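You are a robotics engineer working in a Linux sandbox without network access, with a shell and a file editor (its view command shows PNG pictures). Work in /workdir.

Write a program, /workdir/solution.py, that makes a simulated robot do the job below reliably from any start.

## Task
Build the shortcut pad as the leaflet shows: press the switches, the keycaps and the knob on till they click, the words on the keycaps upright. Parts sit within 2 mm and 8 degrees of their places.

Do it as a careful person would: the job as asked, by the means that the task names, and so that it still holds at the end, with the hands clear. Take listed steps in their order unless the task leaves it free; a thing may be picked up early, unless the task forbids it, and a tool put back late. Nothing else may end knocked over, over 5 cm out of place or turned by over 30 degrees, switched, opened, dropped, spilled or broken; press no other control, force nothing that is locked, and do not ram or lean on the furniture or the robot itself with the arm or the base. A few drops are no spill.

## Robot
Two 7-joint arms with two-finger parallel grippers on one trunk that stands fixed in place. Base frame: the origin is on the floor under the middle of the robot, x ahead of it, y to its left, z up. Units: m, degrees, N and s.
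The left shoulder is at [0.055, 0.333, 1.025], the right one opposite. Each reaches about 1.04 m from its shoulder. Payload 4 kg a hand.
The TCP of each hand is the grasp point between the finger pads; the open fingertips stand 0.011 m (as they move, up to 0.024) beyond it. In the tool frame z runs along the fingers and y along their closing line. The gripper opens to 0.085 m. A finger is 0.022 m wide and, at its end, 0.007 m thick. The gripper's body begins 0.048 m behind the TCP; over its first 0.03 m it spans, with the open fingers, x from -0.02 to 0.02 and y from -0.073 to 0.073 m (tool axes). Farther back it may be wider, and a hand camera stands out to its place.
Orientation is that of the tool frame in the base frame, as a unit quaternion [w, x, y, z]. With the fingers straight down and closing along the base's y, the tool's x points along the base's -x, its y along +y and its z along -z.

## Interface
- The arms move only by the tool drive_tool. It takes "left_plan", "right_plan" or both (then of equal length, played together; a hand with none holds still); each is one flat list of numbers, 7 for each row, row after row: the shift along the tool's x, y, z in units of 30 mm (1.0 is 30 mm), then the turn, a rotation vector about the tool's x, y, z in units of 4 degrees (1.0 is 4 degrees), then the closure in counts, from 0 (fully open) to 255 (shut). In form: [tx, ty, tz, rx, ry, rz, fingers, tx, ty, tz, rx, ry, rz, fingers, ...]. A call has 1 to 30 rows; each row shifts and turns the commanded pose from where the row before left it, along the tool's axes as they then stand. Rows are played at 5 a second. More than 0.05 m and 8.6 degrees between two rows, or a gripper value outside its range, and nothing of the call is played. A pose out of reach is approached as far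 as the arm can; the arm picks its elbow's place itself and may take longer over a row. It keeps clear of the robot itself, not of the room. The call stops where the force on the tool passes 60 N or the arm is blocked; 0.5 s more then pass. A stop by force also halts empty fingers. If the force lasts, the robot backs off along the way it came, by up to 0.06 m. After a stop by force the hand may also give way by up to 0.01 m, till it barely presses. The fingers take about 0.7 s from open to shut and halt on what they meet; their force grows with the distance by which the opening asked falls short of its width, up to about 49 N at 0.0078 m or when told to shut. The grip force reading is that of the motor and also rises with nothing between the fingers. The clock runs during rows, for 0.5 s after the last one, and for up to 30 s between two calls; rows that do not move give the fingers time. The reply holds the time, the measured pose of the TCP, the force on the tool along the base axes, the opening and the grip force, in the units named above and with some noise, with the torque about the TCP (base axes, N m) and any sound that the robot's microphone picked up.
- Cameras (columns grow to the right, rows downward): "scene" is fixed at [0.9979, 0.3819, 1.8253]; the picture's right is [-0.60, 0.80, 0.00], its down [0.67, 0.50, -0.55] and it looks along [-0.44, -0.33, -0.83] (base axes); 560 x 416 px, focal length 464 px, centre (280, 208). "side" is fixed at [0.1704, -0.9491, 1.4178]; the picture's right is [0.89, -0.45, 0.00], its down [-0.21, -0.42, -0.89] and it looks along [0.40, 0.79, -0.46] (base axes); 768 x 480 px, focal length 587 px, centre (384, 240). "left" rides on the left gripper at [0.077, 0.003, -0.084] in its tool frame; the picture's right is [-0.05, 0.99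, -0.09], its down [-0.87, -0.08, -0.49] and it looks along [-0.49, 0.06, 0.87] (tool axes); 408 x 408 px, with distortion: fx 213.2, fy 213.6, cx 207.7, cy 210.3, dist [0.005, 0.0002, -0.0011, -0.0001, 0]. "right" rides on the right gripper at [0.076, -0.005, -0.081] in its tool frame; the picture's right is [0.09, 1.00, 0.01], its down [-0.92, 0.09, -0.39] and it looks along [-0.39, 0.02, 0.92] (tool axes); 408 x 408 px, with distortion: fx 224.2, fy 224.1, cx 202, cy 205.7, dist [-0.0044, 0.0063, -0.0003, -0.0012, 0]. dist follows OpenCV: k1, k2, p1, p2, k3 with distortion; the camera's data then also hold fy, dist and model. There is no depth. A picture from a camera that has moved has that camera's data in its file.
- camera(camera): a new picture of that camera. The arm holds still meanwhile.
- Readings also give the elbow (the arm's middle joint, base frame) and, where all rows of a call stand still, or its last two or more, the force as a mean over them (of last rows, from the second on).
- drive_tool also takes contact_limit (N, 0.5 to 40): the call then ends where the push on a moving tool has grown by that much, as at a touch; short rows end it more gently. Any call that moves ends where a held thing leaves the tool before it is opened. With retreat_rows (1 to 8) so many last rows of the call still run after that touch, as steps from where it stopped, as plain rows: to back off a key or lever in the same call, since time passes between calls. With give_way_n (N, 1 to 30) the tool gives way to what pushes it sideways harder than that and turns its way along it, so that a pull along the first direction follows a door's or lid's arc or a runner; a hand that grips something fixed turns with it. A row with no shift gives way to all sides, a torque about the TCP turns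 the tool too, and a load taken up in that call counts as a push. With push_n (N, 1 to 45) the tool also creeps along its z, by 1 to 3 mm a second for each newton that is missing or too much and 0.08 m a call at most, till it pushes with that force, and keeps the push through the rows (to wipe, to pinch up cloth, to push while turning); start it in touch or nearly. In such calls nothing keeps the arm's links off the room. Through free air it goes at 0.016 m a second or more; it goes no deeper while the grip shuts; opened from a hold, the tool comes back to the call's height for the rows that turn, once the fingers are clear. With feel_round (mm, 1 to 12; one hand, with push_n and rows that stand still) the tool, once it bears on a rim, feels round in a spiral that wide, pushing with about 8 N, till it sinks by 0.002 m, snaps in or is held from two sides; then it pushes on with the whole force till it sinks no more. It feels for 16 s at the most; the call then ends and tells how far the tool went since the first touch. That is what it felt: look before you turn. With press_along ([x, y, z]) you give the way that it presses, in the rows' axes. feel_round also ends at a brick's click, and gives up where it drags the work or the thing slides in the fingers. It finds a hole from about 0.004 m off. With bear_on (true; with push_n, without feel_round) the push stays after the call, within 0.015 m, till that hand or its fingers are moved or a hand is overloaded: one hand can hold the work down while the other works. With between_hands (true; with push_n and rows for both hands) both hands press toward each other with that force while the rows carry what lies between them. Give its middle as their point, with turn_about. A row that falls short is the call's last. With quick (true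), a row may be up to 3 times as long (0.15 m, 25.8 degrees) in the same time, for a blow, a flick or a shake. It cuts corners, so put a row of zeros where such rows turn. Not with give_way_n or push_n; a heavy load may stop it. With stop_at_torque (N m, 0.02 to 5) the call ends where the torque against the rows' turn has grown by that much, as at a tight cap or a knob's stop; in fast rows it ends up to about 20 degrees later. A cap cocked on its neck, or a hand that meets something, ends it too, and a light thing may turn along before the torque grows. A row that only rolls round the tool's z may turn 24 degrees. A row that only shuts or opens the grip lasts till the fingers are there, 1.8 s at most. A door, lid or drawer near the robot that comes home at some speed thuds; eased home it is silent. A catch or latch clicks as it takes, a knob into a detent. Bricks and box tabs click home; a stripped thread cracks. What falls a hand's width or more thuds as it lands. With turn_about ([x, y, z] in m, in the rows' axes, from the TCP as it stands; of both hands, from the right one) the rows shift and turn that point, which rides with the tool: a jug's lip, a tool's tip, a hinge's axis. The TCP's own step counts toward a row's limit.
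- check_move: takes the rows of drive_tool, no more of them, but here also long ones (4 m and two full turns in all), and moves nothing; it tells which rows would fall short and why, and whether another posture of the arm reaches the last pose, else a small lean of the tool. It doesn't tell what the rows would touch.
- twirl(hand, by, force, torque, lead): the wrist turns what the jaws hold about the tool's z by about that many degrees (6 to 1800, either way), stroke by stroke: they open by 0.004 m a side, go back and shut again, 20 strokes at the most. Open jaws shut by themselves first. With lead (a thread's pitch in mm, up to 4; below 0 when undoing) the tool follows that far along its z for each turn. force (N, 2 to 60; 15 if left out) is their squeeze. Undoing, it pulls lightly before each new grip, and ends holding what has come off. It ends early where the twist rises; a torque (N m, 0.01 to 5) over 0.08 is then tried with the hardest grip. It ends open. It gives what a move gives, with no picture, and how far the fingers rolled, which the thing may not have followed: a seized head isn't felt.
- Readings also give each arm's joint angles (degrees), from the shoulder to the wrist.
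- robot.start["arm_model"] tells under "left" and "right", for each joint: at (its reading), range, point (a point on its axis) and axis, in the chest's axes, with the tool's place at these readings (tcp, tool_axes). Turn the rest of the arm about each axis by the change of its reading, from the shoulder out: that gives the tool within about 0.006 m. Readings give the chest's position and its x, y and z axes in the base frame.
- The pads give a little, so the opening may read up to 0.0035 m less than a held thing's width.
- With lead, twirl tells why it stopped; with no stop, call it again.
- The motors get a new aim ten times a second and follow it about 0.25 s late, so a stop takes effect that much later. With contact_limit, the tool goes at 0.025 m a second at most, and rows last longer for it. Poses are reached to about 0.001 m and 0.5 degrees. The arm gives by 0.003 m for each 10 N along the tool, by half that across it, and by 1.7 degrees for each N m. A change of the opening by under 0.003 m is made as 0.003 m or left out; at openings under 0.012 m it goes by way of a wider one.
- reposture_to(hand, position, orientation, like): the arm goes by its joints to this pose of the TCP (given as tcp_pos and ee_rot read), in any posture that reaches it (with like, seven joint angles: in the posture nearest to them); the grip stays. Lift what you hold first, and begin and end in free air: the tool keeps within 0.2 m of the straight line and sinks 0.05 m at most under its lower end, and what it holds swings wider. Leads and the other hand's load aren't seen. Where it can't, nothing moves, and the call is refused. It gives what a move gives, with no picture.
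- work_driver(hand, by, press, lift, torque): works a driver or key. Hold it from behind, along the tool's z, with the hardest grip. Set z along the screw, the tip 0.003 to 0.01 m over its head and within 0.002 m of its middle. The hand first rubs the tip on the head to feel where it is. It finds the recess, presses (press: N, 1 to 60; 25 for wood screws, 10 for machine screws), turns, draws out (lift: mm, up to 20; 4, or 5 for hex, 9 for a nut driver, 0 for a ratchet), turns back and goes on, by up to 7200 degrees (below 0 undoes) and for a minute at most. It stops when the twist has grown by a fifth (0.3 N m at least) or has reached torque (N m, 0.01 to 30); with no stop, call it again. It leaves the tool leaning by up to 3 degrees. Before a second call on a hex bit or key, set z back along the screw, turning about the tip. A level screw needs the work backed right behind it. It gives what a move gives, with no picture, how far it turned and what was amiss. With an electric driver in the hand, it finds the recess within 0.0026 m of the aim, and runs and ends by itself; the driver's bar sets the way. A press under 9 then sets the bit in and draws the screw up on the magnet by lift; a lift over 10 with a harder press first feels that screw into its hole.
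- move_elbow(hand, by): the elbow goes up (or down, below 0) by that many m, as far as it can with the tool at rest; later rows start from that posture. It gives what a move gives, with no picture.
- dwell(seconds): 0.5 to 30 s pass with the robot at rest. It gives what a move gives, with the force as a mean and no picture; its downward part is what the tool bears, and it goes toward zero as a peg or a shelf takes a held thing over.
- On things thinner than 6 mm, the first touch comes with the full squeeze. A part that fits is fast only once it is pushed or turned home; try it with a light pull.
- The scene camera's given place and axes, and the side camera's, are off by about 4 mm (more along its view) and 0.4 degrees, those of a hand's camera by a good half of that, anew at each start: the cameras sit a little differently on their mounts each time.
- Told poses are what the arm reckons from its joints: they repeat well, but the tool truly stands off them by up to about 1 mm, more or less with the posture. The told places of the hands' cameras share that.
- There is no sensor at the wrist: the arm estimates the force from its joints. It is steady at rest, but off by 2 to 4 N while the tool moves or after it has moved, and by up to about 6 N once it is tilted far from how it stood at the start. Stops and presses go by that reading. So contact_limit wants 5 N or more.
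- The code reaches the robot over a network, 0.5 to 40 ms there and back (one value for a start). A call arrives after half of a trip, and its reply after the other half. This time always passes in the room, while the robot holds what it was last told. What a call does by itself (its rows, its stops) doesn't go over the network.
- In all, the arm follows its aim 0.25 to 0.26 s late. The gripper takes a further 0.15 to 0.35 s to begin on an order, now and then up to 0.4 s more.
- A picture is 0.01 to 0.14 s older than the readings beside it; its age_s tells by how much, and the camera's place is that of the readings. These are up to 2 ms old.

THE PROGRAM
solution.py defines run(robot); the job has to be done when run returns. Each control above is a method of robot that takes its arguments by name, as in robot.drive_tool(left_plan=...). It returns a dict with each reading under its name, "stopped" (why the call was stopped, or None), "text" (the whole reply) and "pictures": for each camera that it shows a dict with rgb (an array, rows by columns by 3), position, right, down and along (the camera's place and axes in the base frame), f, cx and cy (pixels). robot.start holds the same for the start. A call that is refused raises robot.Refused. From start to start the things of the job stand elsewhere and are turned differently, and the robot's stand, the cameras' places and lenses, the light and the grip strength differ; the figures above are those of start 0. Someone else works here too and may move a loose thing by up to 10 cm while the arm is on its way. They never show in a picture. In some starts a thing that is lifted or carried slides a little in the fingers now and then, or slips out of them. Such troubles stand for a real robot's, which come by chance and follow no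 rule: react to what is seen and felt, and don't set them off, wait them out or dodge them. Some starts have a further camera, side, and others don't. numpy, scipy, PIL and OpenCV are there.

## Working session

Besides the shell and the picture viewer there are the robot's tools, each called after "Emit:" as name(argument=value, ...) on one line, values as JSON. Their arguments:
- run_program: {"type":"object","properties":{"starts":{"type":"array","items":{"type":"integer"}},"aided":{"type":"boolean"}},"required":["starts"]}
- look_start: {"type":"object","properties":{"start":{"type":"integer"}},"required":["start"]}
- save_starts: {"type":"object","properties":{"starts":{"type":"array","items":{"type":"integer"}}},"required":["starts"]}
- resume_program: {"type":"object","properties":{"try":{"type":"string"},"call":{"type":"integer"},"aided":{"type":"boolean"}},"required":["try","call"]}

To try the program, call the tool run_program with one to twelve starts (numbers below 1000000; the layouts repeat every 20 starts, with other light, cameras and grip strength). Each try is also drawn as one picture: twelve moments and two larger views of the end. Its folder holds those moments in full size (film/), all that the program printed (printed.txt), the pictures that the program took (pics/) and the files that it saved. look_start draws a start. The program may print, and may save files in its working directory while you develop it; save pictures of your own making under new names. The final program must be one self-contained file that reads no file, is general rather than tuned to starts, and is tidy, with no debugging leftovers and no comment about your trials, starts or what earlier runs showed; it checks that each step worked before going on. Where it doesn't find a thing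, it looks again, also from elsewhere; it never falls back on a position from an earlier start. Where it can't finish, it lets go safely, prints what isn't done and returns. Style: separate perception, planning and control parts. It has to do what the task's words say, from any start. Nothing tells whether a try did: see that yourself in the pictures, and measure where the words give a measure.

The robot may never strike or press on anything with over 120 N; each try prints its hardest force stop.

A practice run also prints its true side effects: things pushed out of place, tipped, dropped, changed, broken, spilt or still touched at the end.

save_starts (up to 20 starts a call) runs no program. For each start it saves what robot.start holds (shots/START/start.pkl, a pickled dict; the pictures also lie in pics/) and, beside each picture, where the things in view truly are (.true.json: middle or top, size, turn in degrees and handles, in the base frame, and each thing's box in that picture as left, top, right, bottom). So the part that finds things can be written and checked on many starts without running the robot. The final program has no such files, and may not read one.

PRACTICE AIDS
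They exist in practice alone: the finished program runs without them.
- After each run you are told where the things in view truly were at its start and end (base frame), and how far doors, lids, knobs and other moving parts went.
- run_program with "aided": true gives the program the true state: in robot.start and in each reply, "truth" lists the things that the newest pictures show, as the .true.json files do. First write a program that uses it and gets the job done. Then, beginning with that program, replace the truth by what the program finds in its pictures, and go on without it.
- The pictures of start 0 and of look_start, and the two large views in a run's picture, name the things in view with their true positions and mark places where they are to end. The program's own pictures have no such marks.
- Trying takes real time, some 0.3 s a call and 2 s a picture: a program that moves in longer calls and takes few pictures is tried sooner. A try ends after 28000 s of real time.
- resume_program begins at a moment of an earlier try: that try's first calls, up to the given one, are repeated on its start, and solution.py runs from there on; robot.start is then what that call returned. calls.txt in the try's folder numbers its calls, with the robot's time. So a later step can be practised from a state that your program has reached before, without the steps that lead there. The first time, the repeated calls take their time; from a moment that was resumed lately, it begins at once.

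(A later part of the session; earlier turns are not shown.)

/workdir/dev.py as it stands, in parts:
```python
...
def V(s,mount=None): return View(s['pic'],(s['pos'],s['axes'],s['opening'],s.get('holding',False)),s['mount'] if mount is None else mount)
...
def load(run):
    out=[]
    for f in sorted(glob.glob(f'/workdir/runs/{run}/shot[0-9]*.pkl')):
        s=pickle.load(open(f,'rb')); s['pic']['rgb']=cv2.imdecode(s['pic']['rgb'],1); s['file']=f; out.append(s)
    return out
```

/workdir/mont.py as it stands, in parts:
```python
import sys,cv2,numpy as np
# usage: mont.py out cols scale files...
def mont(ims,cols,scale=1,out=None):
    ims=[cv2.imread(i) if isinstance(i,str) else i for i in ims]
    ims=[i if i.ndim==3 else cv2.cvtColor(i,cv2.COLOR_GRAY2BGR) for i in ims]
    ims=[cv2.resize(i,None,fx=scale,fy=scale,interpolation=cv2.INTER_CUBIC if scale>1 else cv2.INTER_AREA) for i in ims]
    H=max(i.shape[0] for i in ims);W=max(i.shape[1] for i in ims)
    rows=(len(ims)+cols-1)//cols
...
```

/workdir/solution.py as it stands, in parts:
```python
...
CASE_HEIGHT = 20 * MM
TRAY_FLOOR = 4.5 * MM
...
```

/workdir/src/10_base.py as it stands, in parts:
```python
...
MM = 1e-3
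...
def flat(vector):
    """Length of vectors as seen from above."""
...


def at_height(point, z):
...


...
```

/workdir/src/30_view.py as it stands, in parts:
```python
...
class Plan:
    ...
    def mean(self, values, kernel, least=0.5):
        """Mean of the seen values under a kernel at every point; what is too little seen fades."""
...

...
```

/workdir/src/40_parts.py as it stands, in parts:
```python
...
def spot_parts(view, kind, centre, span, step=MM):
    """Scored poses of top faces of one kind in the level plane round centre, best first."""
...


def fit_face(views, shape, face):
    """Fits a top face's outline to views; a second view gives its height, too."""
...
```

View /workdir/pics/a.png

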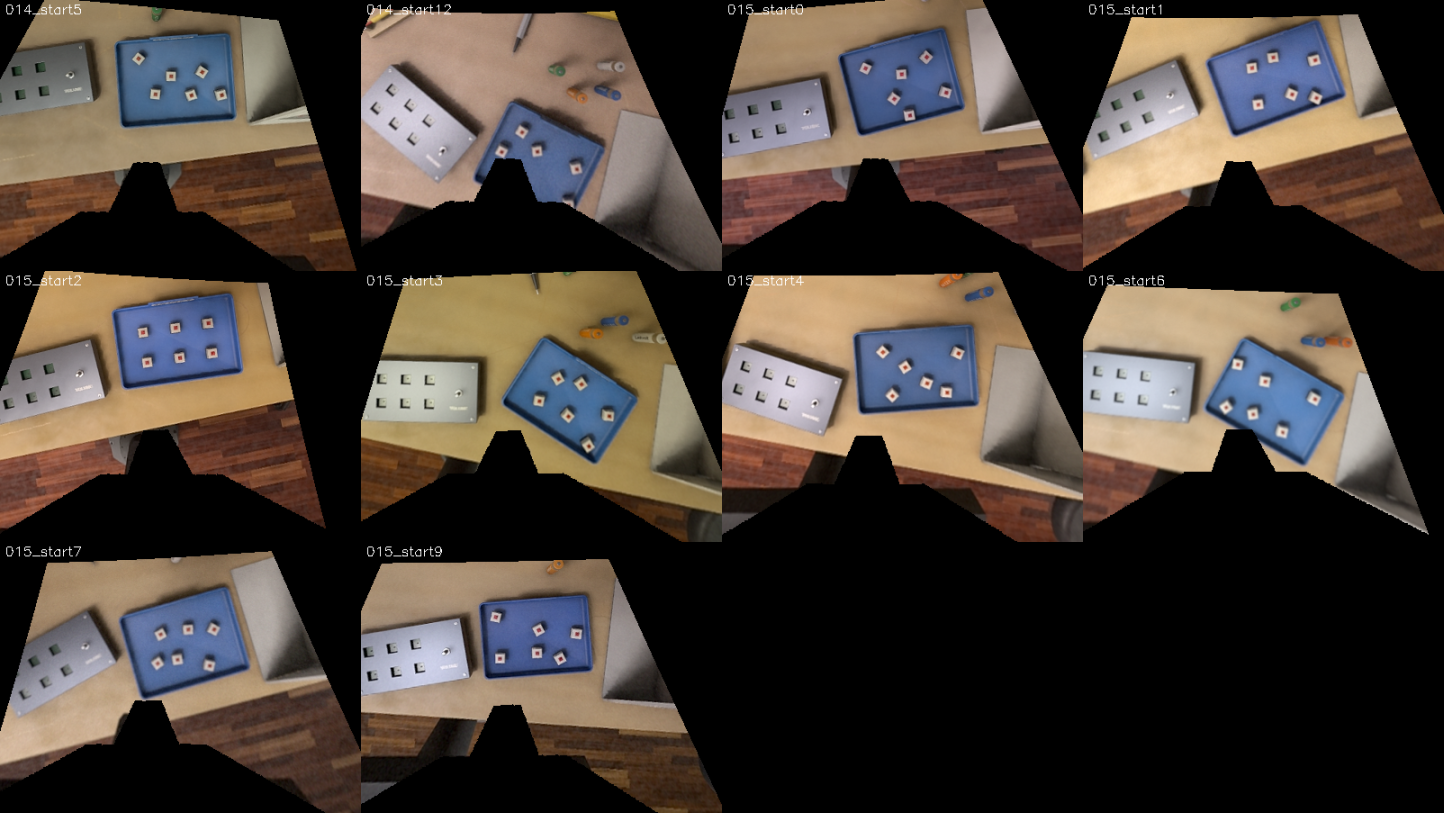

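```bash
cd /workdir
cat > t_a.py <<'E'
from dev import *
RUNS=['014_start5','014_start12']+['015_start%d'%i for i in (0,1,2,3,4,6,7,9)]
K={k.name:k for k,_ in STEPS}; K2=dict(K); K['key switch']=K['switch']; K['volume knob']=K['knob']
np.set_printoptions(precision=2,suppress=True,linewidth=200)
for r in RUNS:
    S=load(r); D=[]
    for i,s in enumerate(S[:-1]):
        if s.get('what')!='nadir' or S[i+1].get('what')!='over' or abs(s['mount']).sum()==0: continue
        k=K[s['name']]; t=s['part']; v=V(s); z=s['case'][0][2]-CASE_HEIGHT+TRAY_FLOOR+k.shape.face
        c=[x for x in spot_parts(v,k,at_height(t['centre'],z),0.09,.5*MM) if flat(x[1].pos-t['centre'])<.008]
        if not c: continue
        f,_=fit_face([v],k.shape,c[0][1]); g,_=fit_face([V(S[i+1])],k.shape,f)
        D.append(np.r_[((g.pos-f.pos)@S[i+1]['axes'])[:2],(f.pos-t['centre'])[:2]]/MM)
    if D: print(r,len(D),'hover-nadir(tool xy), nadir-truth: mean',np.mean(D,0),'sd',np.std(D,0))
    # survey
    SV=[s for s in S if s.get('what')=='survey']; t0=time.time(); out=[]
    T=[t for s in SV for t in s['truth'] if t['name'] in K]
    for n,k in K2.items():
        good=[];bad=[]
        for s in SV:
            z=s['case'][0][2]-CASE_HEIGHT+TRAY_FLOOR+k.shape.face; v=V(s)
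            for sc,p in spot_parts(v,k,at_height(v.pos-[.05,0,0],z),0.5):
                (good if any(K[t['name']] is k and flat(p.pos-t['centre'])<.008 for t in T) else bad).append(round(float(sc),2))
        out.append('%s %d>%.2f %s'%(n[:3],len(good),min(good or [0]),bad or ''))
    print('   ',' | '.join(out),'%.0fs'%(time.time()-t0))
E
python3 t_a.py
```

```text
014_start5 7 hover-nadir(tool xy), nadir-truth: mean [ 1.1  -0.1  -0.58  0.08] sd [0.23 0.39 0.28 0.33]
    swi 60>0.96 [0.45, 0.37, 0.38] | blu 2>0.54 [0.52, 0.49, 0.46, 0.41, 0.35, 0.55, 0.51, 0.5, 0.5, 0.5, 0.46, 0.4, 0.39, 0.38, 0.38, 0.56, 0.5, 0.5, 0.5, 0.49, 0.47, 0.46, 0.43, 0.43, 0.37, 0.54, 0.5, 0.5, 0.43, 0.43, 0.38, 0.36] | gre 0>0.00 [0.44, 0.35, 0.37, 0.38, 0.42, 0.38, 0.38, 0.38, 0.36, 0.47, 0.37, 0.36] | yel 4>0.96 [0.46, 0.46, 0.44, 0.44, 0.41, 0.38, 0.36, 0.58, 0.49, 0.48, 0.46, 0.46, 0.45, 0.44, 0.43, 0.43, 0.4, 0.39, 0.36, 0.5, 0.48, 0.45, 0.45, 0.43, 0.38, 0.36, 0.51, 0.47, 0.46, 0.42, 0.41, 0.41, 0.41, 0.4, 0.4, 0.39, 0.38, 0.37, 0.37, 0.37, 0.36, 0.35, 0.53, 0.5, 0.49, 0.49, 0.48, 0.48, 0.48, 0.47, 0.44, 0.42, 0.42, 0.41, 0.41, 0.38, 0.37, 0.54, 0.5, 0.48, 0.48, 0.47, 0.45, 0.45, 0.45, 0.45, 0.45, 0.44, 0.43, 0.43, 0.42, 0.41, 0.41, 0.4, 0.38, 0.38, 0.37, 0.37, 0.37] | whi 3>0.93 [0.61, 0.6, 0.59, 0.53, 0.5, 0.49, 0.48, 0.48, 0.47, 0.46, 0.45, 0.43, 0.43, 0.42, 0.41, 0.39, 0.38, 0.38, 0.37, 0.36, 0.36, 0.7, 0.66, 0.64, 0.63, 0.61, 0.59, 0.52, 0.51, 0.5, 0.48, 0.48, 0.48, 0.48, 0.47, 0.47, 0.46, 0.46, 0.42, 0.42, 0.42, 0.42, 0.41, 0.39, 0.38, 0.38, 0.37, 0.35, 0.66, 0.65, 0.63, 0.52, 0.52, 0.5, 0.5, 0.48, 0.46, 0.46, 0.44, 0.42, 0.41, 0.38, 0.36, 0.36, 0.71, 0.68, 0.66, 0.63, 0.62, 0.6, 0.57, 0.55, 0.55, 0.54, 0.53, 0.51, 0.51, 0.5, 0.48, 0.45, 0.45, 0.45, 0.45, 0.44, 0.44, 0.44, 0.44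, 0.43, 0.43, 0.42, 0.41, 0.39, 0.37, 0.36, 0.73, 0.63, 0.63, 0.6, 0.59, 0.58, 0.58, 0.52, 0.51, 0.5, 0.5, 0.49, 0.48, 0.47, 0.46, 0.46, 0.44, 0.43, 0.43, 0.43, 0.42, 0.42, 0.42, 0.36, 0.71, 0.68, 0.64, 0.62, 0.62, 0.58, 0.57, 0.56, 0.52, 0.49, 0.49, 0.48, 0.47, 0.45, 0.45, 0.43, 0.43, 0.42, 0.42, 0.41, 0.4, 0.39, 0.39, 0.39, 0.37, 0.35] | red 3>0.79 [0.46, 0.46, 0.43, 0.43, 0.43, 0.43, 0.39, 0.37, 0.35, 0.44, 0.4, 0.39, 0.38, 0.43, 0.39, 0.38, 0.36, 0.44, 0.39, 0.39, 0.36, 0.4, 0.4, 0.36, 0.36, 0.49, 0.4, 0.39, 0.38, 0.38, 0.37, 0.36] | pur 2>0.45  | kno 3>0.83 [0.7, 0.51, 0.47, 0.46, 0.43, 0.39, 0.38, 0.38, 0.37, 0.36, 0.36, 0.35, 0.74, 0.53, 0.49, 0.48, 0.48, 0.46, 0.44, 0.44, 0.42, 0.41, 0.41, 0.41, 0.41, 0.4, 0.39, 0.38, 0.38, 0.37, 0.35, 0.75, 0.64, 0.47, 0.44, 0.44, 0.44, 0.43, 0.42, 0.41, 0.4, 0.39, 0.37, 0.35, 0.63, 0.5, 0.49, 0.46, 0.46, 0.45, 0.44, 0.41, 0.41, 0.39, 0.38, 0.37, 0.36, 0.36, 0.36, 0.35, 0.54, 0.52, 0.48, 0.43, 0.42, 0.39, 0.38, 0.38, 0.36, 0.51, 0.44, 0.43, 0.43, 0.41, 0.41, 0.4, 0.38, 0.37, 0.37, 0.36, 0.35, 0.35, 0.35] 9s
014_start12 1 hover-nadir(tool xy), nadir-truth: mean [-0.62 -0.28 -0.11  0.49] sd [0. 0. 0. 0.]
    swi 44>0.65 [0.63, 0.52, 0.41] | blu 3>0.71 [0.61, 0.52, 0.51, 0.51, 0.49, 0.49, 0.48, 0.46, 0.44, 0.4, 0.38, 0.38, 0.37, 0.35, 0.68, 0.56, 0.51, 0.49, 0.49, 0.46, 0.44, 0.42, 0.4, 0.38, 0.36, 0.35, 0.35, 0.63, 0.51, 0.51, 0.5, 0.48, 0.47, 0.46, 0.45, 0.45, 0.44, 0.42, 0.42, 0.41, 0.37, 0.36, 0.35] | gre 2>0.65 [0.68] | yel 3>0.85 [0.4, 0.37, 0.43, 0.43, 0.43, 0.39, 0.38, 0.38, 0.43, 0.37, 0.36, 0.5, 0.38, 0.37, 0.36, 0.36, 0.39, 0.39, 0.36] | whi 4>1.00 [0.73, 0.7, 0.66, 0.65, 0.64, 0.63, 0.53, 0.51, 0.51, 0.51, 0.51, 0.5, 0.5, 0.5, 0.5, 0.5, 0.49, 0.48, 0.48, 0.47, 0.47, 0.46, 0.46, 0.43, 0.4, 0.39, 0.72, 0.69, 0.66, 0.6, 0.6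, 0.53, 0.51, 0.49, 0.48, 0.46, 0.46, 0.45, 0.43, 0.43, 0.43, 0.43, 0.41, 0.41, 0.4, 0.37, 0.36, 0.36, 0.35, 0.76, 0.69, 0.64, 0.62, 0.6, 0.55, 0.55, 0.54, 0.52, 0.52, 0.52, 0.51, 0.51, 0.5, 0.49, 0.49, 0.48, 0.48, 0.47, 0.47, 0.47, 0.46, 0.44, 0.44, 0.43, 0.42, 0.4, 0.37, 0.37, 0.64, 0.56, 0.49, 0.48, 0.47, 0.47, 0.46, 0.45, 0.42, 0.4, 0.4, 0.4, 0.37, 0.37, 0.61, 0.5, 0.5, 0.5, 0.5, 0.49, 0.49, 0.48, 0.47, 0.46, 0.46, 0.45, 0.42, 0.42, 0.41, 0.39, 0.38, 0.36, 0.36, 0.35, 0.59, 0.56, 0.55, 0.53, 0.5, 0.5, 0.5, 0.49, 0.48, 0.47, 0.45, 0.44, 0.42, 0.4, 0.4, 0.37, 0.36] | red 1>0.91 [0.6, 0.59, 0.56, 0.51, 0.48, 0.47, 0.47, 0.41, 0.39, 0.37, 0.53, 0.46, 0.4, 0.39, 0.38, 0.36, 0.61, 0.55, 0.54, 0.53, 0.52, 0.51, 0.51, 0.49, 0.48, 0.47, 0.44, 0.44, 0.43, 0.43, 0.43, 0.42, 0.37, 0.36, 0.35, 0.35, 0.58, 0.57, 0.51, 0.5, 0.5, 0.48, 0.47, 0.45, 0.44, 0.44, 0.43, 0.42, 0.42, 0.4, 0.36, 0.63, 0.63, 0.56, 0.55, 0.5, 0.5, 0.5, 0.49, 0.43, 0.43, 0.41, 0.41, 0.39, 0.38, 0.38, 0.35, 0.71, 0.58, 0.46, 0.45, 0.44, 0.43, 0.41, 0.41, 0.4, 0.39, 0.38, 0.37, 0.37, 0.36] | pur 3>0.59  | kno 4>0.48 [0.67, 0.59, 0.53, 0.51, 0.49, 0.46, 0.43, 0.43, 0.42, 0.41, 0.39, 0.38, 0.35, 0.59, 0.5, 0.46, 0.42, 0.4, 0.39, 0.37, 0.6, 0.49, 0.48, 0.47, 0.44, 0.42, 0.42, 0.4, 0.38, 0.38, 0.37, 0.36, 0.36, 0.36, 0.35, 0.75, 0.49, 0.46, 0.42, 0.41, 0.38, 0.37, 0.36, 0.35, 0.78, 0.61, 0.44, 0.43, 0.39, 0.37, 0.36, 0.36, 0.36, 0.8, 0.47, 0.46, 0.46, 0.44, 0.41, 0.4, 0.39, 0.39, 0.38, 0.37, 0.35] 8s
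015_start0 9 hover-nadir(tool xy), nadir-truth: mean [ 0.25  0.1  -0.07  0.48] sd [0.33 0.23 0.39 0.26]
    swi 61>0.80 [0.39, 0.43] | blu 1>0.77 [0.52, 0.47, 0.41, 0.49, 0.43, 0.47, 0.55, 0.51, 0.5, 0.49, 0.47, 0.41, 0.38, 0.36, 0.36, 0.62, 0.51, 0.51, 0.5, 0.5, 0.49, 0.49, 0.48, 0.45, 0.41, 0.4, 0.37, 0.54, 0.51, 0.47, 0.47, 0.44, 0.42, 0.38, 0.35] | gre 2>0.47 [0.45, 0.42, 0.38, 0.4, 0.39, 0.39, 0.38, 0.46, 0.42, 0.4, 0.39, 0.35, 0.4, 0.39] | yel 4>1.00 [0.52, 0.5, 0.49, 0.47, 0.4, 0.39, 0.38, 0.38, 0.51, 0.51, 0.37, 0.36, 0.39, 0.39, 0.38, 0.38, 0.37, 0.37, 0.36, 0.55, 0.43, 0.41, 0.36, 0.35, 0.52, 0.5, 0.49, 0.49, 0.45, 0.41, 0.37, 0.35, 0.35, 0.51, 0.49, 0.47, 0.46, 0.45, 0.44, 0.43, 0.4, 0.39] | whi 12>1.00 [0.69, 0.65, 0.61, 0.52, 0.5, 0.5, 0.5, 0.5, 0.49, 0.48, 0.47, 0.46, 0.45, 0.45, 0.45, 0.43, 0.42, 0.42, 0.41, 0.4, 0.35, 0.35, 0.8, 0.66, 0.5, 0.5, 0.5, 0.5, 0.5, 0.5, 0.5, 0.5, 0.5, 0.5, 0.49, 0.49, 0.48, 0.48, 0.46, 0.46, 0.44, 0.43, 0.43, 0.43, 0.42, 0.4, 0.4, 0.39, 0.38, 0.37, 0.61, 0.59, 0.58, 0.58, 0.51, 0.5, 0.5, 0.5, 0.49, 0.47, 0.43, 0.43, 0.43, 0.43, 0.42, 0.73, 0.69, 0.67, 0.66, 0.65, 0.58, 0.57, 0.54, 0.53, 0.51, 0.51, 0.5, 0.49, 0.49, 0.49, 0.48, 0.48, 0.46, 0.45, 0.44, 0.44, 0.44, 0.42, 0.41, 0.39, 0.38, 0.36, 0.67, 0.62, 0.61, 0.59, 0.59, 0.55, 0.55, 0.53, 0.52, 0.52, 0.51, 0.5, 0.49, 0.49, 0.48, 0.47, 0.47, 0.47, 0.46, 0.45, 0.44, 0.44, 0.4, 0.4, 0.39, 0.36, 0.68, 0.64, 0.61, 0.61, 0.6, 0.58, 0.57, 0.57, 0.56, 0.54, 0.54, 0.5, 0.5, 0.49, 0.49, 0.49, 0.48, 0.47, 0.47, 0.44, 0.43, 0.42, 0.42, 0.4, 0.4, 0.39, 0.39, 0.38, 0.37, 0.37, 0.36, 0.35] | red 2>0.74 [0.9, 0.52, 0.51, 0.51, 0.5, 0.5, 0.49, 0.44, 0.43, 0.43, 0.41, 0.41, 0.4, 0.4, 0.36, 0.6, 0.6, 0.59, 0.55, 0.48, 0.47, 0.46, 0.46, 0.42, 0.41, 0.41, 0.41, 0.4, 0.66, 0.6, 0.54, 0.54, 0.54, 0.52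, 0.52, 0.52, 0.51, 0.5, 0.48, 0.48, 0.46, 0.46, 0.45, 0.44, 0.4, 0.39, 0.37, 0.36, 0.67, 0.64, 0.61, 0.61, 0.6, 0.57, 0.55, 0.53, 0.51, 0.49, 0.48, 0.48, 0.45, 0.44, 0.42, 0.41, 0.38, 0.36, 0.77, 0.6, 0.58, 0.57, 0.55, 0.55, 0.52, 0.51, 0.51, 0.51, 0.5, 0.5, 0.48, 0.44, 0.44, 0.39, 0.38, 0.36, 0.36, 0.35, 0.74, 0.59, 0.58, 0.52, 0.52, 0.5, 0.5, 0.5, 0.48, 0.46, 0.45, 0.45, 0.42, 0.4, 0.39, 0.38, 0.37, 0.37, 0.37, 0.37, 0.36, 0.36, 0.36] | pur 2>0.53  | kno 3>0.84 [0.62, 0.5, 0.47, 0.47, 0.42, 0.41, 0.41, 0.4, 0.38, 0.37, 0.35, 0.35, 0.35, 0.56, 0.5, 0.49, 0.47, 0.47, 0.44, 0.43, 0.42, 0.39, 0.38, 0.38, 0.36, 0.36, 0.36, 0.71, 0.51, 0.5, 0.48, 0.48, 0.47, 0.44, 0.43, 0.42, 0.42, 0.42, 0.4, 0.39, 0.39, 0.39, 0.38, 0.37, 0.53, 0.49, 0.45, 0.44, 0.43, 0.42, 0.41, 0.4, 0.39, 0.39, 0.38, 0.37, 0.37, 0.37, 0.36, 0.36, 0.36, 0.7, 0.45, 0.45, 0.42, 0.36, 0.36, 0.36, 0.52, 0.45, 0.44, 0.44, 0.42, 0.4, 0.39, 0.39, 0.38, 0.37, 0.37, 0.37, 0.37, 0.36, 0.36, 0.36, 0.35] 8s
015_start1 9 hover-nadir(tool xy), nadir-truth: mean [ 0.93 -0.2  -1.63 -0.09] sd [0.64 0.24 0.76 0.37]
    swi 49>0.96 [0.46, 0.41, 0.4, 0.45] | blu 3>0.50 [0.52, 0.49, 0.51, 0.49, 0.49, 0.48, 0.47, 0.43, 0.38, 0.38, 0.51, 0.51, 0.5, 0.48, 0.48, 0.48, 0.48, 0.46, 0.44, 0.43, 0.41, 0.4, 0.52, 0.5, 0.5, 0.48, 0.46, 0.37] | gre 1>0.60 [0.62, 0.45, 0.42, 0.37, 0.37, 0.67, 0.38, 0.37, 0.42, 0.41, 0.4, 0.38, 0.37, 0.37, 0.37] | yel 3>0.86 [0.55, 0.54, 0.48, 0.48, 0.46, 0.45, 0.4, 0.4, 0.38, 0.36, 0.52, 0.5, 0.5, 0.5, 0.44, 0.43, 0.43, 0.38, 0.37, 0.36, 0.35, 0.54, 0.52, 0.5, 0.44, 0.4, 0.39, 0.37, 0.36, 0.5, 0.5, 0.49, 0.49, 0.35, 0.58, 0.54, 0.52, 0.52, 0.52, 0.51, 0.5, 0.49, 0.49, 0.44, 0.41, 0.37, 0.36, 0.35, 0.35, 0.52, 0.51, 0.45, 0.44, 0.43, 0.42, 0.42, 0.39, 0.36, 0.36, 0.36, 0.35] | whi 2>1.00 [0.58, 0.58, 0.55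, 0.52, 0.51, 0.5, 0.47, 0.47, 0.47, 0.47, 0.46, 0.45, 0.43, 0.43, 0.42, 0.42, 0.42, 0.42, 0.42, 0.41, 0.41, 0.41, 0.4, 0.4, 0.37, 0.36, 0.36, 0.36, 0.72, 0.71, 0.62, 0.6, 0.52, 0.52, 0.51, 0.51, 0.5, 0.5, 0.5, 0.49, 0.49, 0.48, 0.46, 0.45, 0.45, 0.43, 0.43, 0.43, 0.42, 0.41, 0.41, 0.41, 0.4, 0.38, 0.36, 0.35, 0.35, 0.63, 0.6, 0.59, 0.55, 0.5, 0.49, 0.48, 0.47, 0.47, 0.46, 0.45, 0.43, 0.43, 0.41, 0.39, 0.38, 0.38, 0.36, 0.36, 0.71, 0.69, 0.69, 0.68, 0.65, 0.62, 0.56, 0.54, 0.51, 0.51, 0.5, 0.5, 0.5, 0.49, 0.49, 0.48, 0.47, 0.46, 0.46, 0.45, 0.45, 0.44, 0.42, 0.4, 0.4, 0.37, 0.68, 0.66, 0.63, 0.62, 0.61, 0.61, 0.6, 0.52, 0.51, 0.5, 0.5, 0.49, 0.48, 0.48, 0.47, 0.47, 0.46, 0.45, 0.45, 0.45, 0.44, 0.43, 0.39, 0.38, 0.38, 0.36, 0.77, 0.66, 0.65, 0.62, 0.59, 0.58, 0.57, 0.54, 0.54, 0.53, 0.51, 0.5, 0.49, 0.45, 0.44, 0.43, 0.4, 0.39, 0.39, 0.38, 0.38, 0.38, 0.37, 0.36] | red 3>0.74 [0.43, 0.39, 0.37, 0.37, 0.36, 0.36, 0.36, 0.4, 0.37, 0.36, 0.36, 0.5, 0.46, 0.46, 0.44, 0.4, 0.4, 0.4, 0.39, 0.38, 0.37, 0.36, 0.35, 0.53, 0.46, 0.42, 0.42, 0.4, 0.39, 0.39, 0.39, 0.39, 0.35, 0.51, 0.48, 0.48, 0.46, 0.42, 0.4, 0.36, 0.46, 0.44, 0.43, 0.41, 0.4, 0.39, 0.38, 0.38, 0.38, 0.38, 0.37, 0.36, 0.36] | pur 0>0.00  | kno 5>1.00 [0.56, 0.52, 0.48, 0.48, 0.47, 0.45, 0.43, 0.41, 0.41, 0.41, 0.4, 0.36, 0.36, 0.6, 0.6, 0.54, 0.53, 0.5, 0.48, 0.48, 0.47, 0.45, 0.43, 0.42, 0.42, 0.4, 0.39, 0.38, 0.36, 0.36, 0.56, 0.56, 0.52, 0.48, 0.47, 0.44, 0.43, 0.43, 0.41, 0.4, 0.39, 0.38, 0.37, 0.37, 0.36, 0.63, 0.54, 0.53, 0.45, 0.43, 0.42, 0.42, 0.41, 0.4, 0.39, 0.36, 0.36, 0.36, 0.47, 0.47, 0.45, 0.45, 0.43, 0.43, 0.39, 0.37, 0.46, 0.45, 0.43, 0.43, 0.43, 0.42, 0.41, 0.41, 0.38, 0.36, 0.36] 9s
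015_start2 7 hover-nadir(tool xy), nadir-truth: mean [ 2.45 -0.69  0.11 -0.38] sd [2.79 0.71 0.3  0.22]
    swi 64>0.42 [0.36] | blu 3>0.50 [0.5, 0.49, 0.47, 0.47, 0.52, 0.5, 0.5, 0.5, 0.49, 0.52, 0.5, 0.5, 0.5, 0.5, 0.47, 0.4, 0.37, 0.5, 0.5, 0.49, 0.47, 0.44] | gre 1>0.52 [0.37, 0.39] | yel 3>0.84 [0.48, 0.47, 0.44, 0.43, 0.39, 0.38, 0.37, 0.45, 0.45, 0.43, 0.4, 0.39, 0.39, 0.47, 0.36, 0.58, 0.56, 0.55, 0.52, 0.5, 0.5, 0.49, 0.45, 0.45, 0.42, 0.39, 0.53, 0.53, 0.52, 0.48, 0.46, 0.43, 0.43, 0.42, 0.36, 0.36, 0.35, 0.57, 0.52, 0.52, 0.48, 0.41, 0.4, 0.35] | whi 4>0.96 [0.69, 0.64, 0.64, 0.6, 0.54, 0.54, 0.52, 0.5, 0.5, 0.5, 0.5, 0.5, 0.5, 0.49, 0.49, 0.49, 0.49, 0.48, 0.48, 0.47, 0.46, 0.46, 0.46, 0.45, 0.43, 0.41, 0.41, 0.4, 0.39, 0.39, 0.36, 0.36, 0.6, 0.59, 0.52, 0.52, 0.5, 0.5, 0.5, 0.5, 0.49, 0.49, 0.49, 0.47, 0.46, 0.46, 0.46, 0.45, 0.45, 0.44, 0.44, 0.44, 0.43, 0.43, 0.42, 0.41, 0.4, 0.39, 0.39, 0.36, 0.36, 0.58, 0.56, 0.53, 0.51, 0.51, 0.5, 0.5, 0.5, 0.5, 0.5, 0.49, 0.48, 0.48, 0.48, 0.47, 0.46, 0.46, 0.46, 0.45, 0.45, 0.45, 0.43, 0.43, 0.42, 0.41, 0.41, 0.38, 0.36, 0.67, 0.61, 0.6, 0.56, 0.56, 0.55, 0.54, 0.54, 0.53, 0.53, 0.52, 0.51, 0.51, 0.5, 0.5, 0.5, 0.49, 0.49, 0.48, 0.48, 0.48, 0.47, 0.47, 0.47, 0.46, 0.46, 0.46, 0.45, 0.45, 0.44, 0.43, 0.38, 0.35, 0.66, 0.59, 0.57, 0.56, 0.55, 0.55, 0.55, 0.54, 0.54, 0.53, 0.51, 0.5, 0.5, 0.5, 0.49, 0.48, 0.48, 0.48, 0.48, 0.47, 0.47, 0.46, 0.46, 0.45, 0.44, 0.37, 0.36, 0.68, 0.61, 0.58, 0.58, 0.53, 0.5, 0.5, 0.5, 0.49, 0.47, 0.47, 0.46, 0.46, 0.46, 0.44, 0.39, 0.39, 0.38, 0.37] | red 3>0.87 [0.53, 0.5, 0.49, 0.48, 0.48, 0.47, 0.46, 0.46, 0.45, 0.43, 0.4, 0.4, 0.39, 0.39, 0.36, 0.54, 0.54, 0.53, 0.53, 0.52, 0.49, 0.49, 0.47, 0.45, 0.56, 0.55, 0.54, 0.5, 0.48, 0.48, 0.45, 0.45, 0.45, 0.42, 0.42, 0.41, 0.41, 0.4, 0.4, 0.37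, 0.62, 0.57, 0.56, 0.56, 0.53, 0.53, 0.53, 0.52, 0.52, 0.52, 0.51, 0.48, 0.48, 0.46, 0.46, 0.44, 0.43, 0.41, 0.38, 0.38, 0.38, 0.58, 0.52, 0.51, 0.49, 0.49, 0.49, 0.47, 0.46, 0.44, 0.43, 0.4, 0.38, 0.55, 0.55, 0.53, 0.53, 0.5, 0.49, 0.49, 0.48, 0.47, 0.45, 0.44, 0.44, 0.43, 0.43, 0.41, 0.39, 0.39, 0.38, 0.37, 0.37, 0.37, 0.36, 0.36, 0.35] | pur 1>0.57 [0.55, 0.53] | kno 0>0.00 [0.84, 0.67, 0.56, 0.5, 0.49, 0.48, 0.47, 0.43, 0.42, 0.4, 0.38, 0.38, 0.36, 0.35, 0.35, 0.99, 0.74, 0.5, 0.45, 0.44, 0.43, 0.43, 0.43, 0.42, 0.41, 0.4, 0.39, 0.38, 0.37, 0.36, 0.36, 0.35, 0.86, 0.74, 0.5, 0.48, 0.48, 0.47, 0.46, 0.46, 0.46, 0.45, 0.45, 0.42, 0.42, 0.42, 0.41, 0.4, 0.38, 0.38, 0.36, 0.58, 0.47, 0.43, 0.42, 0.41, 0.41, 0.41, 0.39, 0.38, 0.37, 0.37, 0.36, 0.35, 0.56, 0.43, 0.41, 0.4, 0.4, 0.36, 0.35, 0.56, 0.44, 0.39, 0.39, 0.36] 9s
015_start3 7 hover-nadir(tool xy), nadir-truth: mean [ 0.33 -0.04 -0.27  0.45] sd [0.35 0.37 0.31 0.41]
    swi 52>0.99 [0.42, 0.39] | blu 3>0.71 [0.67, 0.5, 0.5, 0.49, 0.47, 0.45, 0.45, 0.44, 0.44, 0.41, 0.38, 0.68, 0.53, 0.51, 0.5, 0.5, 0.46, 0.46, 0.45, 0.44, 0.44, 0.4, 0.38, 0.35, 0.7, 0.56, 0.51, 0.51, 0.51, 0.5, 0.49, 0.46, 0.42, 0.42, 0.42, 0.41, 0.4, 0.54] | gre 3>0.40 [0.4, 0.37, 0.38, 0.38, 0.37, 0.36, 0.4, 0.36] | yel 5>0.98 [0.68, 0.61, 0.58, 0.56, 0.5, 0.47, 0.46, 0.45, 0.44, 0.42, 0.42, 0.41, 0.4, 0.4, 0.39, 0.37, 0.37, 0.36, 0.35, 0.35, 0.35, 0.62, 0.56, 0.56, 0.54, 0.5, 0.5, 0.48, 0.48, 0.46, 0.39, 0.38, 0.61, 0.6, 0.6, 0.57, 0.56, 0.53, 0.52, 0.51, 0.46, 0.45, 0.43, 0.4, 0.4, 0.4, 0.38, 0.38, 0.37, 0.36, 0.53, 0.51, 0.51, 0.43, 0.41, 0.39, 0.39, 0.39, 0.56, 0.51, 0.4, 0.38, 0.38, 0.37, 0.36, 0.57, 0.51, 0.46, 0.46, 0.4, 0.39] | whi 3>0.96 [0.61, 0.6, 0.59, 0.56, 0.55, 0.54, 0.52, 0.52, 0.51, 0.51, 0.5, 0.5, 0.5, 0.5, 0.5, 0.5, 0.5, 0.5,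 0.5, 0.5, 0.5, 0.5, 0.5, 0.5, 0.5, 0.49, 0.49, 0.45, 0.45, 0.44, 0.37, 0.63, 0.6, 0.58, 0.56, 0.56, 0.55, 0.53, 0.52, 0.51, 0.5, 0.5, 0.5, 0.5, 0.49, 0.48, 0.48, 0.46, 0.41, 0.4, 0.36, 0.35, 0.66, 0.59, 0.59, 0.59, 0.57, 0.56, 0.56, 0.54, 0.54, 0.52, 0.52, 0.52, 0.51, 0.5, 0.5, 0.5, 0.5, 0.5, 0.5, 0.5, 0.5, 0.5, 0.5, 0.5, 0.5, 0.5, 0.46, 0.41, 0.37, 0.61, 0.58, 0.56, 0.56, 0.55, 0.54, 0.5, 0.49, 0.49, 0.48, 0.47, 0.46, 0.46, 0.45, 0.45, 0.43, 0.41, 0.41, 0.41, 0.4, 0.39, 0.38, 0.38, 0.36, 0.63, 0.63, 0.58, 0.54, 0.51, 0.5, 0.5, 0.47, 0.46, 0.46, 0.45, 0.45, 0.44, 0.43, 0.43, 0.4, 0.37, 0.37, 0.35, 0.62, 0.6, 0.59, 0.57, 0.56, 0.55, 0.54, 0.54, 0.51, 0.5, 0.5, 0.5, 0.48, 0.44, 0.44, 0.44, 0.41, 0.41, 0.41] | red 3>0.90 [0.37, 0.44, 0.41, 0.38, 0.37, 0.36, 0.35, 0.35, 0.49, 0.42, 0.42, 0.4, 0.39, 0.38, 0.37, 0.36, 0.46, 0.43, 0.41, 0.4, 0.36, 0.35] | pur 3>0.62  | kno 3>0.87 [0.55, 0.5, 0.5, 0.47, 0.44, 0.43, 0.39, 0.39, 0.38, 0.38, 0.36, 0.36, 0.35, 0.62, 0.46, 0.46, 0.43, 0.43, 0.4, 0.37, 0.37, 0.35, 0.44, 0.44, 0.43, 0.43, 0.39, 0.39, 0.37, 0.36, 0.35, 0.35, 0.65, 0.46, 0.44, 0.44, 0.43, 0.42, 0.42, 0.41, 0.4, 0.4, 0.38, 0.36, 0.36, 0.36, 0.36, 0.57, 0.45, 0.45, 0.45, 0.39, 0.38, 0.38, 0.38, 0.37, 0.37, 0.37, 0.36, 0.72, 0.49, 0.47, 0.44, 0.44, 0.43, 0.42, 0.41, 0.4, 0.39, 0.38, 0.37, 0.36] 9s
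015_start4 9 hover-nadir(tool xy), nadir-truth: mean [ 0.26  0.21  0.16 -0.33] sd [0.47 0.32 0.68 0.31]
    swi 65>0.60 [0.43, 0.42, 0.38, 0.37] | blu 1>0.59 [0.51, 0.51, 0.5, 0.5, 0.47, 0.47, 0.45, 0.42, 0.41, 0.39, 0.38, 0.36, 0.36, 0.58, 0.51, 0.5, 0.5, 0.49, 0.47, 0.46, 0.45, 0.43, 0.4, 0.37, 0.37, 0.35, 0.52, 0.51, 0.51, 0.5, 0.5, 0.5, 0.49, 0.45, 0.43, 0.43, 0.42, 0.4, 0.51, 0.5, 0.43, 0.43, 0.4, 0.35, 0.39] | gre 2>0.65 [0.38, 0.38, 0.38] | yel 4>1.00 [0.49, 0.47, 0.47, 0.43, 0.43, 0.39, 0.39, 0.37, 0.37, 0.36, 0.36, 0.56, 0.53, 0.5, 0.5, 0.49, 0.48, 0.47, 0.47, 0.45, 0.41, 0.41, 0.39, 0.37, 0.37, 0.35, 0.56, 0.5, 0.49, 0.46, 0.45, 0.44, 0.44, 0.44, 0.4, 0.4, 0.39, 0.36, 0.36, 0.6, 0.54, 0.53, 0.51, 0.42, 0.39, 0.39, 0.38, 0.37, 0.37, 0.36, 0.52, 0.51, 0.51, 0.45, 0.39, 0.39, 0.36, 0.57, 0.52, 0.42, 0.41, 0.4, 0.39, 0.39, 0.38, 0.37, 0.37, 0.36, 0.36] | whi 9>1.00 [0.69, 0.66, 0.64, 0.62, 0.61, 0.61, 0.54, 0.54, 0.52, 0.51, 0.51, 0.5, 0.5, 0.5, 0.5, 0.49, 0.49, 0.49, 0.49, 0.49, 0.48, 0.48, 0.47, 0.46, 0.46, 0.46, 0.45, 0.45, 0.41, 0.4, 0.67, 0.62, 0.6, 0.59, 0.54, 0.53, 0.52, 0.5, 0.5, 0.5, 0.48, 0.48, 0.46, 0.46, 0.46, 0.46, 0.46, 0.45, 0.45, 0.45, 0.44, 0.43, 0.41, 0.39, 0.38, 0.66, 0.65, 0.63, 0.59, 0.58, 0.57, 0.57, 0.56, 0.54, 0.53, 0.5, 0.5, 0.5, 0.5, 0.49, 0.49, 0.49, 0.48, 0.47, 0.47, 0.47, 0.46, 0.46, 0.46, 0.46, 0.46, 0.46, 0.46, 0.45, 0.45, 0.44, 0.37, 0.35, 0.66, 0.66, 0.55, 0.55, 0.52, 0.51, 0.5, 0.48, 0.48, 0.48, 0.48, 0.47, 0.47, 0.45, 0.44, 0.43, 0.43, 0.42, 0.42, 0.41, 0.41, 0.37, 0.67, 0.62, 0.61, 0.55, 0.5, 0.5, 0.49, 0.49, 0.45, 0.43, 0.42, 0.41, 0.41, 0.38, 0.37, 0.36, 0.35, 0.58, 0.55, 0.55, 0.54, 0.52, 0.51, 0.5, 0.47, 0.47, 0.45, 0.42, 0.42, 0.41, 0.39, 0.39, 0.38, 0.38, 0.38] | red 3>0.88 [0.59, 0.57, 0.51, 0.49, 0.49, 0.46, 0.45, 0.45, 0.44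, 0.44, 0.43, 0.42, 0.41, 0.41, 0.41, 0.41, 0.4, 0.4, 0.37, 0.37, 0.36, 0.35, 0.57, 0.51, 0.51, 0.5, 0.46, 0.44, 0.44, 0.43, 0.42, 0.41, 0.39, 0.38, 0.37, 0.36, 0.35, 0.57, 0.57, 0.56, 0.56, 0.55, 0.55, 0.55, 0.54, 0.54, 0.54, 0.54, 0.53, 0.53, 0.52, 0.52, 0.52, 0.48, 0.47, 0.46, 0.44, 0.44, 0.43, 0.41, 0.4, 0.39, 0.38, 0.36, 0.36, 0.36, 0.7, 0.53, 0.53, 0.52, 0.51, 0.51, 0.48, 0.48, 0.47, 0.47, 0.46, 0.45, 0.42, 0.42, 0.4, 0.37, 0.37, 0.37, 0.37, 0.36, 0.45, 0.41, 0.39, 0.39, 0.36, 0.36, 0.36, 0.35, 0.55, 0.52, 0.5, 0.45, 0.44, 0.4, 0.4, 0.37, 0.37, 0.37, 0.36, 0.36, 0.36] | pur 1>0.44  | kno 4>0.82 [0.57, 0.53, 0.51, 0.48, 0.48, 0.46, 0.43, 0.42, 0.4, 0.39, 0.38, 0.37, 0.58, 0.45, 0.44, 0.43, 0.43, 0.4, 0.37, 0.37, 0.35, 0.53, 0.45, 0.43, 0.42, 0.4, 0.4, 0.4, 0.39, 0.38, 0.38, 0.64, 0.56, 0.53, 0.51, 0.48, 0.47, 0.47, 0.46, 0.45, 0.44, 0.42, 0.38, 0.38, 0.38, 0.38, 0.35, 0.63, 0.47, 0.46, 0.46, 0.44, 0.43, 0.42, 0.41, 0.4, 0.39, 0.39, 0.36, 0.75, 0.5, 0.48, 0.47, 0.47, 0.45, 0.44, 0.42, 0.38, 0.37, 0.37, 0.36, 0.35, 0.35] 9s
015_start6 2 hover-nadir(tool xy), nadir-truth: mean [-0.39 -0.43 -0.04  1.22] sd [0.12 0.06 0.13 0.23]
    swi 40>0.49 [0.47, 0.38] | blu 3>0.71 [0.66, 0.61, 0.51, 0.5, 0.46, 0.43, 0.41, 0.66, 0.64, 0.6, 0.55, 0.5, 0.49, 0.46, 0.46, 0.46, 0.46, 0.46, 0.4, 0.38, 0.38, 0.35, 0.63, 0.54, 0.51, 0.51, 0.5, 0.5, 0.47, 0.43, 0.43, 0.6, 0.55, 0.42, 0.41] | gre 2>0.78 [0.4, 0.44, 0.43, 0.38, 0.45, 0.41, 0.4, 0.36, 0.41, 0.35] | yel 2>0.95 [0.5, 0.47, 0.43, 0.41, 0.4, 0.4, 0.49, 0.49, 0.48, 0.47, 0.47, 0.46, 0.44, 0.43, 0.42, 0.41, 0.41, 0.4, 0.36, 0.58, 0.51, 0.5, 0.48, 0.46, 0.39, 0.35, 0.58, 0.57, 0.52, 0.51, 0.51, 0.42, 0.36, 0.36, 0.54, 0.54, 0.52, 0.52, 0.51, 0.41, 0.4, 0.58, 0.57, 0.52, 0.51, 0.41, 0.38, 0.38, 0.36] | whi 3>1.00 [0.76, 0.74, 0.73, 0.7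, 0.66, 0.65, 0.64, 0.53, 0.51, 0.5, 0.5, 0.5, 0.5, 0.5, 0.5, 0.49, 0.48, 0.48, 0.47, 0.47, 0.46, 0.46, 0.46, 0.46, 0.46, 0.46, 0.46, 0.44, 0.43, 0.43, 0.42, 0.39, 0.82, 0.81, 0.72, 0.71, 0.7, 0.67, 0.51, 0.5, 0.5, 0.5, 0.5, 0.5, 0.5, 0.5, 0.5, 0.5, 0.5, 0.5, 0.49, 0.47, 0.46, 0.43, 0.43, 0.41, 0.4, 0.39, 0.38, 0.35, 0.75, 0.71, 0.71, 0.66, 0.66, 0.65, 0.56, 0.54, 0.53, 0.52, 0.52, 0.52, 0.5, 0.49, 0.49, 0.48, 0.48, 0.47, 0.46, 0.46, 0.46, 0.46, 0.46, 0.45, 0.43, 0.39, 0.36, 0.36, 0.69, 0.61, 0.59, 0.52, 0.48, 0.47, 0.46, 0.46, 0.46, 0.44, 0.43, 0.42, 0.42, 0.42, 0.41, 0.4, 0.4, 0.39, 0.39, 0.38, 0.35, 0.74, 0.7, 0.66, 0.5, 0.5, 0.5, 0.5, 0.48, 0.47, 0.47, 0.47, 0.47, 0.47, 0.46, 0.44, 0.41, 0.4, 0.4, 0.39, 0.37, 0.36, 0.36, 0.36, 0.67, 0.6, 0.57, 0.54, 0.51, 0.5, 0.49, 0.48, 0.48, 0.47, 0.47, 0.46, 0.43, 0.41, 0.41, 0.38, 0.36] | red 1>0.90 [0.48, 0.46, 0.45, 0.45, 0.43, 0.43, 0.42, 0.4, 0.4, 0.4, 0.39, 0.39, 0.38, 0.37, 0.35, 0.52, 0.51, 0.46, 0.39, 0.38, 0.51, 0.45, 0.43, 0.43, 0.42, 0.4, 0.38, 0.38, 0.37, 0.36, 0.35, 0.35, 0.56, 0.49, 0.48, 0.46, 0.44, 0.43, 0.4, 0.36, 0.51, 0.41, 0.4, 0.39, 0.39, 0.38, 0.37, 0.36, 0.35, 0.35, 0.5, 0.46, 0.42, 0.42, 0.4, 0.39, 0.39, 0.38, 0.38, 0.38, 0.37, 0.36, 0.36, 0.35] | pur 2>0.49 [0.37] | kno 4>0.73 [0.69, 0.59, 0.5, 0.5, 0.45, 0.44, 0.44, 0.42, 0.41, 0.4, 0.39, 0.37, 0.36, 0.36, 0.35, 0.59, 0.57, 0.57, 0.5, 0.47, 0.47, 0.42, 0.38, 0.36, 0.35, 0.58, 0.56, 0.43, 0.41, 0.41, 0.41, 0.4, 0.39, 0.39, 0.38, 0.38, 0.36, 0.35, 0.59, 0.53, 0.46, 0.45, 0.44, 0.43, 0.41, 0.41, 0.39, 0.36, 0.36, 0.35, 0.65, 0.48, 0.45, 0.45, 0.43, 0.42, 0.41, 0.41, 0.41, 0.39, 0.37, 0.36, 0.36, 0.36, 0.5, 0.49, 0.48, 0.44, 0.44, 0.42, 0.39, 0.38, 0.37] 9s
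015_start7 7 hover-nadir(tool xy), nadir-truth: mean [ 0.68 -0.08 -0.8  -0.31] sd [0.34 0.26 0.3  0.37]
    swi 40>0.70 [0.73, 0.47, 0.37, 0.62, 0.57, 0.42, 0.36, 1.0] | blu 2>0.81 [0.9, 0.52, 0.49, 0.35, 0.52, 0.52, 0.49, 0.48, 0.46, 0.45, 0.43, 0.41, 0.4, 0.39, 0.38, 0.37, 0.52, 0.51, 0.49, 0.48, 0.48, 0.44, 0.43, 0.43, 0.41, 0.41, 0.39, 0.54, 0.51, 0.5, 0.5, 0.46, 0.4, 0.4, 0.38, 0.37, 0.36, 0.35] | gre 1>0.48 [0.51, 0.43, 0.4, 0.39, 0.38, 0.47, 0.43, 0.38, 0.37, 0.42, 0.39, 0.37, 0.37, 0.36, 0.36] | yel 3>0.93 [0.56, 0.5, 0.5, 0.48, 0.46, 0.41, 0.4, 0.37, 0.36, 0.54, 0.54, 0.49, 0.48, 0.44, 0.44, 0.42, 0.41, 0.41, 0.37, 0.37, 0.36, 0.42, 0.36, 0.56, 0.49, 0.45, 0.42, 0.42, 0.36, 0.65, 0.49, 0.49, 0.44, 0.42, 0.4, 0.4, 0.39, 0.39, 0.36, 0.6, 0.52, 0.52, 0.5, 0.49, 0.42, 0.37, 0.37] | whi 12>1.00 [0.66, 0.62, 0.62, 0.56, 0.51, 0.51, 0.5, 0.5, 0.5, 0.49, 0.49, 0.47, 0.47, 0.45, 0.45, 0.44, 0.43, 0.42, 0.42, 0.41, 0.41, 0.4, 0.4, 0.39, 0.39, 0.38, 0.69, 0.68, 0.66, 0.6, 0.59, 0.53, 0.51, 0.51, 0.51, 0.51, 0.5, 0.5, 0.49, 0.49, 0.49, 0.47, 0.46, 0.43, 0.43, 0.42, 0.41, 0.41, 0.4, 0.4, 0.39, 0.37, 0.68, 0.64, 0.62, 0.5, 0.5, 0.5, 0.5, 0.5, 0.49, 0.44, 0.42, 0.4, 0.4, 0.39, 0.38, 0.38, 0.36, 0.36, 0.35, 0.78, 0.74, 0.71, 0.71, 0.68, 0.68, 0.54, 0.53, 0.52, 0.52, 0.5, 0.5, 0.49, 0.49, 0.49, 0.49, 0.49, 0.48, 0.48, 0.46, 0.4, 0.38, 0.38, 0.36, 0.35, 0.69, 0.68, 0.62, 0.61, 0.61, 0.6, 0.58, 0.52, 0.51, 0.5, 0.49, 0.48, 0.48, 0.47, 0.47, 0.47, 0.44, 0.4, 0.38, 0.38, 0.37, 0.37, 0.37, 0.36, 0.71, 0.68, 0.65, 0.6, 0.6, 0.59, 0.59, 0.58, 0.54, 0.52, 0.49, 0.48, 0.47, 0.45, 0.45, 0.42, 0.42, 0.4, 0.39, 0.39, 0.38, 0.38, 0.38, 0.37, 0.35] | red 4>0.70 [0.63, 0.55, 0.53, 0.5, 0.47, 0.45, 0.45, 0.44, 0.42, 0.4, 0.37, 0.54, 0.35, 0.6, 0.56, 0.55, 0.53, 0.5, 0.46, 0.44, 0.44, 0.41, 0.4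, 0.36, 0.52, 0.46, 0.41, 0.38, 0.37, 0.51, 0.51, 0.43, 0.38, 0.49, 0.45, 0.44, 0.41, 0.39, 0.35] | pur 1>0.42 [0.48] | kno 3>0.99 [0.5, 0.49, 0.48, 0.46, 0.45, 0.41, 0.41, 0.37, 0.35, 0.59, 0.53, 0.47, 0.47, 0.46, 0.45, 0.44, 0.43, 0.43, 0.41, 0.41, 0.4, 0.39, 0.38, 0.36, 0.36, 0.36, 0.36, 0.61, 0.46, 0.46, 0.43, 0.42, 0.41, 0.39, 0.39, 0.37, 0.36, 0.57, 0.52, 0.51, 0.44, 0.44, 0.43, 0.4, 0.38, 0.37, 0.37, 0.37, 0.36, 0.35, 0.35, 0.49, 0.45, 0.41, 0.4, 0.4, 0.4, 0.38, 0.38, 0.48, 0.47, 0.46, 0.46, 0.41, 0.4, 0.39, 0.39, 0.38, 0.38, 0.38, 0.37, 0.36] 9s
015_start9 2 hover-nadir(tool xy), nadir-truth: mean [-0.08  0.41 -0.18  0.64] sd [0.03 0.08 0.18 0.27]
    swi 70>0.75 [0.36, 0.38] | blu 0>0.00 [0.64, 0.54, 0.53, 0.52, 0.51, 0.5, 0.47, 0.45, 0.41, 0.38, 0.59, 0.56, 0.52, 0.52, 0.5, 0.49, 0.47, 0.47, 0.47, 0.45, 0.41, 0.41, 0.35, 0.62, 0.52, 0.52, 0.5, 0.5, 0.5, 0.45, 0.4, 0.4, 0.39, 0.38, 0.57, 0.54, 0.52, 0.52, 0.65] | gre 1>0.65 [0.53, 0.48, 0.47, 0.39, 0.38, 0.37, 0.52, 0.52, 0.43, 0.42, 0.4, 0.44, 0.42, 0.39, 0.39, 0.36] | yel 3>0.95 [0.63, 0.62, 0.59, 0.56, 0.48, 0.47, 0.45, 0.43, 0.43, 0.42, 0.42, 0.41, 0.4, 0.4, 0.4, 0.38, 0.36, 0.36, 0.56, 0.55, 0.55, 0.55, 0.54, 0.51, 0.51, 0.5, 0.49, 0.48, 0.46, 0.44, 0.41, 0.4, 0.39, 0.37, 0.37, 0.36, 0.61, 0.54, 0.52, 0.52, 0.51, 0.5, 0.5, 0.49, 0.47, 0.46, 0.44, 0.43, 0.42, 0.42, 0.41, 0.41, 0.41, 0.4, 0.4, 0.38, 0.37, 0.36, 0.35, 0.35, 0.49, 0.47, 0.46, 0.44, 0.42, 0.39, 0.39, 0.39, 0.37, 0.36, 0.43, 0.42, 0.38, 0.45, 0.44, 0.43, 0.39, 0.38, 0.36, 0.35, 0.35] | whi 4>1.00 [0.76, 0.71, 0.7, 0.66, 0.64, 0.64, 0.62, 0.62, 0.61, 0.53, 0.52, 0.51, 0.51, 0.51, 0.5, 0.5, 0.5, 0.49, 0.49, 0.49, 0.48, 0.48, 0.47, 0.47, 0.47, 0.47, 0.47, 0.47, 0.46, 0.46, 0.46, 0.45, 0.43, 0.38, 0.37, 0.37, 0.73, 0.67, 0.61, 0.59, 0.59, 0.58, 0.54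, 0.52, 0.51, 0.51, 0.51, 0.49, 0.47, 0.47, 0.46, 0.46, 0.45, 0.44, 0.44, 0.44, 0.43, 0.42, 0.41, 0.4, 0.4, 0.4, 0.68, 0.64, 0.61, 0.6, 0.59, 0.57, 0.54, 0.53, 0.52, 0.52, 0.51, 0.51, 0.51, 0.51, 0.5, 0.5, 0.5, 0.5, 0.49, 0.48, 0.47, 0.47, 0.46, 0.46, 0.44, 0.43, 0.43, 0.42, 0.42, 0.42, 0.4, 0.39, 0.37, 0.36, 0.71, 0.66, 0.63, 0.58, 0.55, 0.5, 0.49, 0.49, 0.49, 0.48, 0.45, 0.45, 0.44, 0.43, 0.42, 0.42, 0.41, 0.4, 0.39, 0.37, 0.37, 0.37, 0.37, 0.61, 0.52, 0.51, 0.5, 0.5, 0.48, 0.48, 0.47, 0.47, 0.46, 0.44, 0.43, 0.43, 0.43, 0.43, 0.42, 0.4, 0.4, 0.39, 0.38, 0.38, 0.37, 0.36, 0.35, 0.35, 0.6, 0.59, 0.53, 0.51, 0.47, 0.47, 0.46, 0.46, 0.45, 0.44, 0.41, 0.38, 0.38, 0.38, 0.37, 0.36, 0.35] | red 2>0.81 [0.42, 0.39, 0.37, 0.36, 0.4, 0.36, 0.37, 0.36, 0.36, 0.36, 0.39, 0.39, 0.37] | pur 0>0.00 [0.66, 0.59] | kno 2>0.84 [0.57, 0.49, 0.44, 0.44, 0.43, 0.42, 0.41, 0.4, 0.4, 0.37, 0.37, 0.36, 0.35, 0.35, 0.47, 0.47, 0.47, 0.44, 0.39, 0.39, 0.38, 0.37, 0.37, 0.36, 0.54, 0.49, 0.46, 0.43, 0.43, 0.42, 0.42, 0.4, 0.39, 0.39, 0.39, 0.39, 0.38, 0.36, 0.36, 0.36, 0.35, 0.74, 0.49, 0.46, 0.46, 0.44, 0.44, 0.44, 0.41, 0.41, 0.39, 0.36, 0.36, 0.73, 0.46, 0.43, 0.42, 0.42, 0.41, 0.4, 0.36, 0.36, 0.71, 0.48, 0.44, 0.44, 0.43, 0.42, 0.41, 0.41, 0.39, 0.37, 0.36, 0.35] 9s
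```

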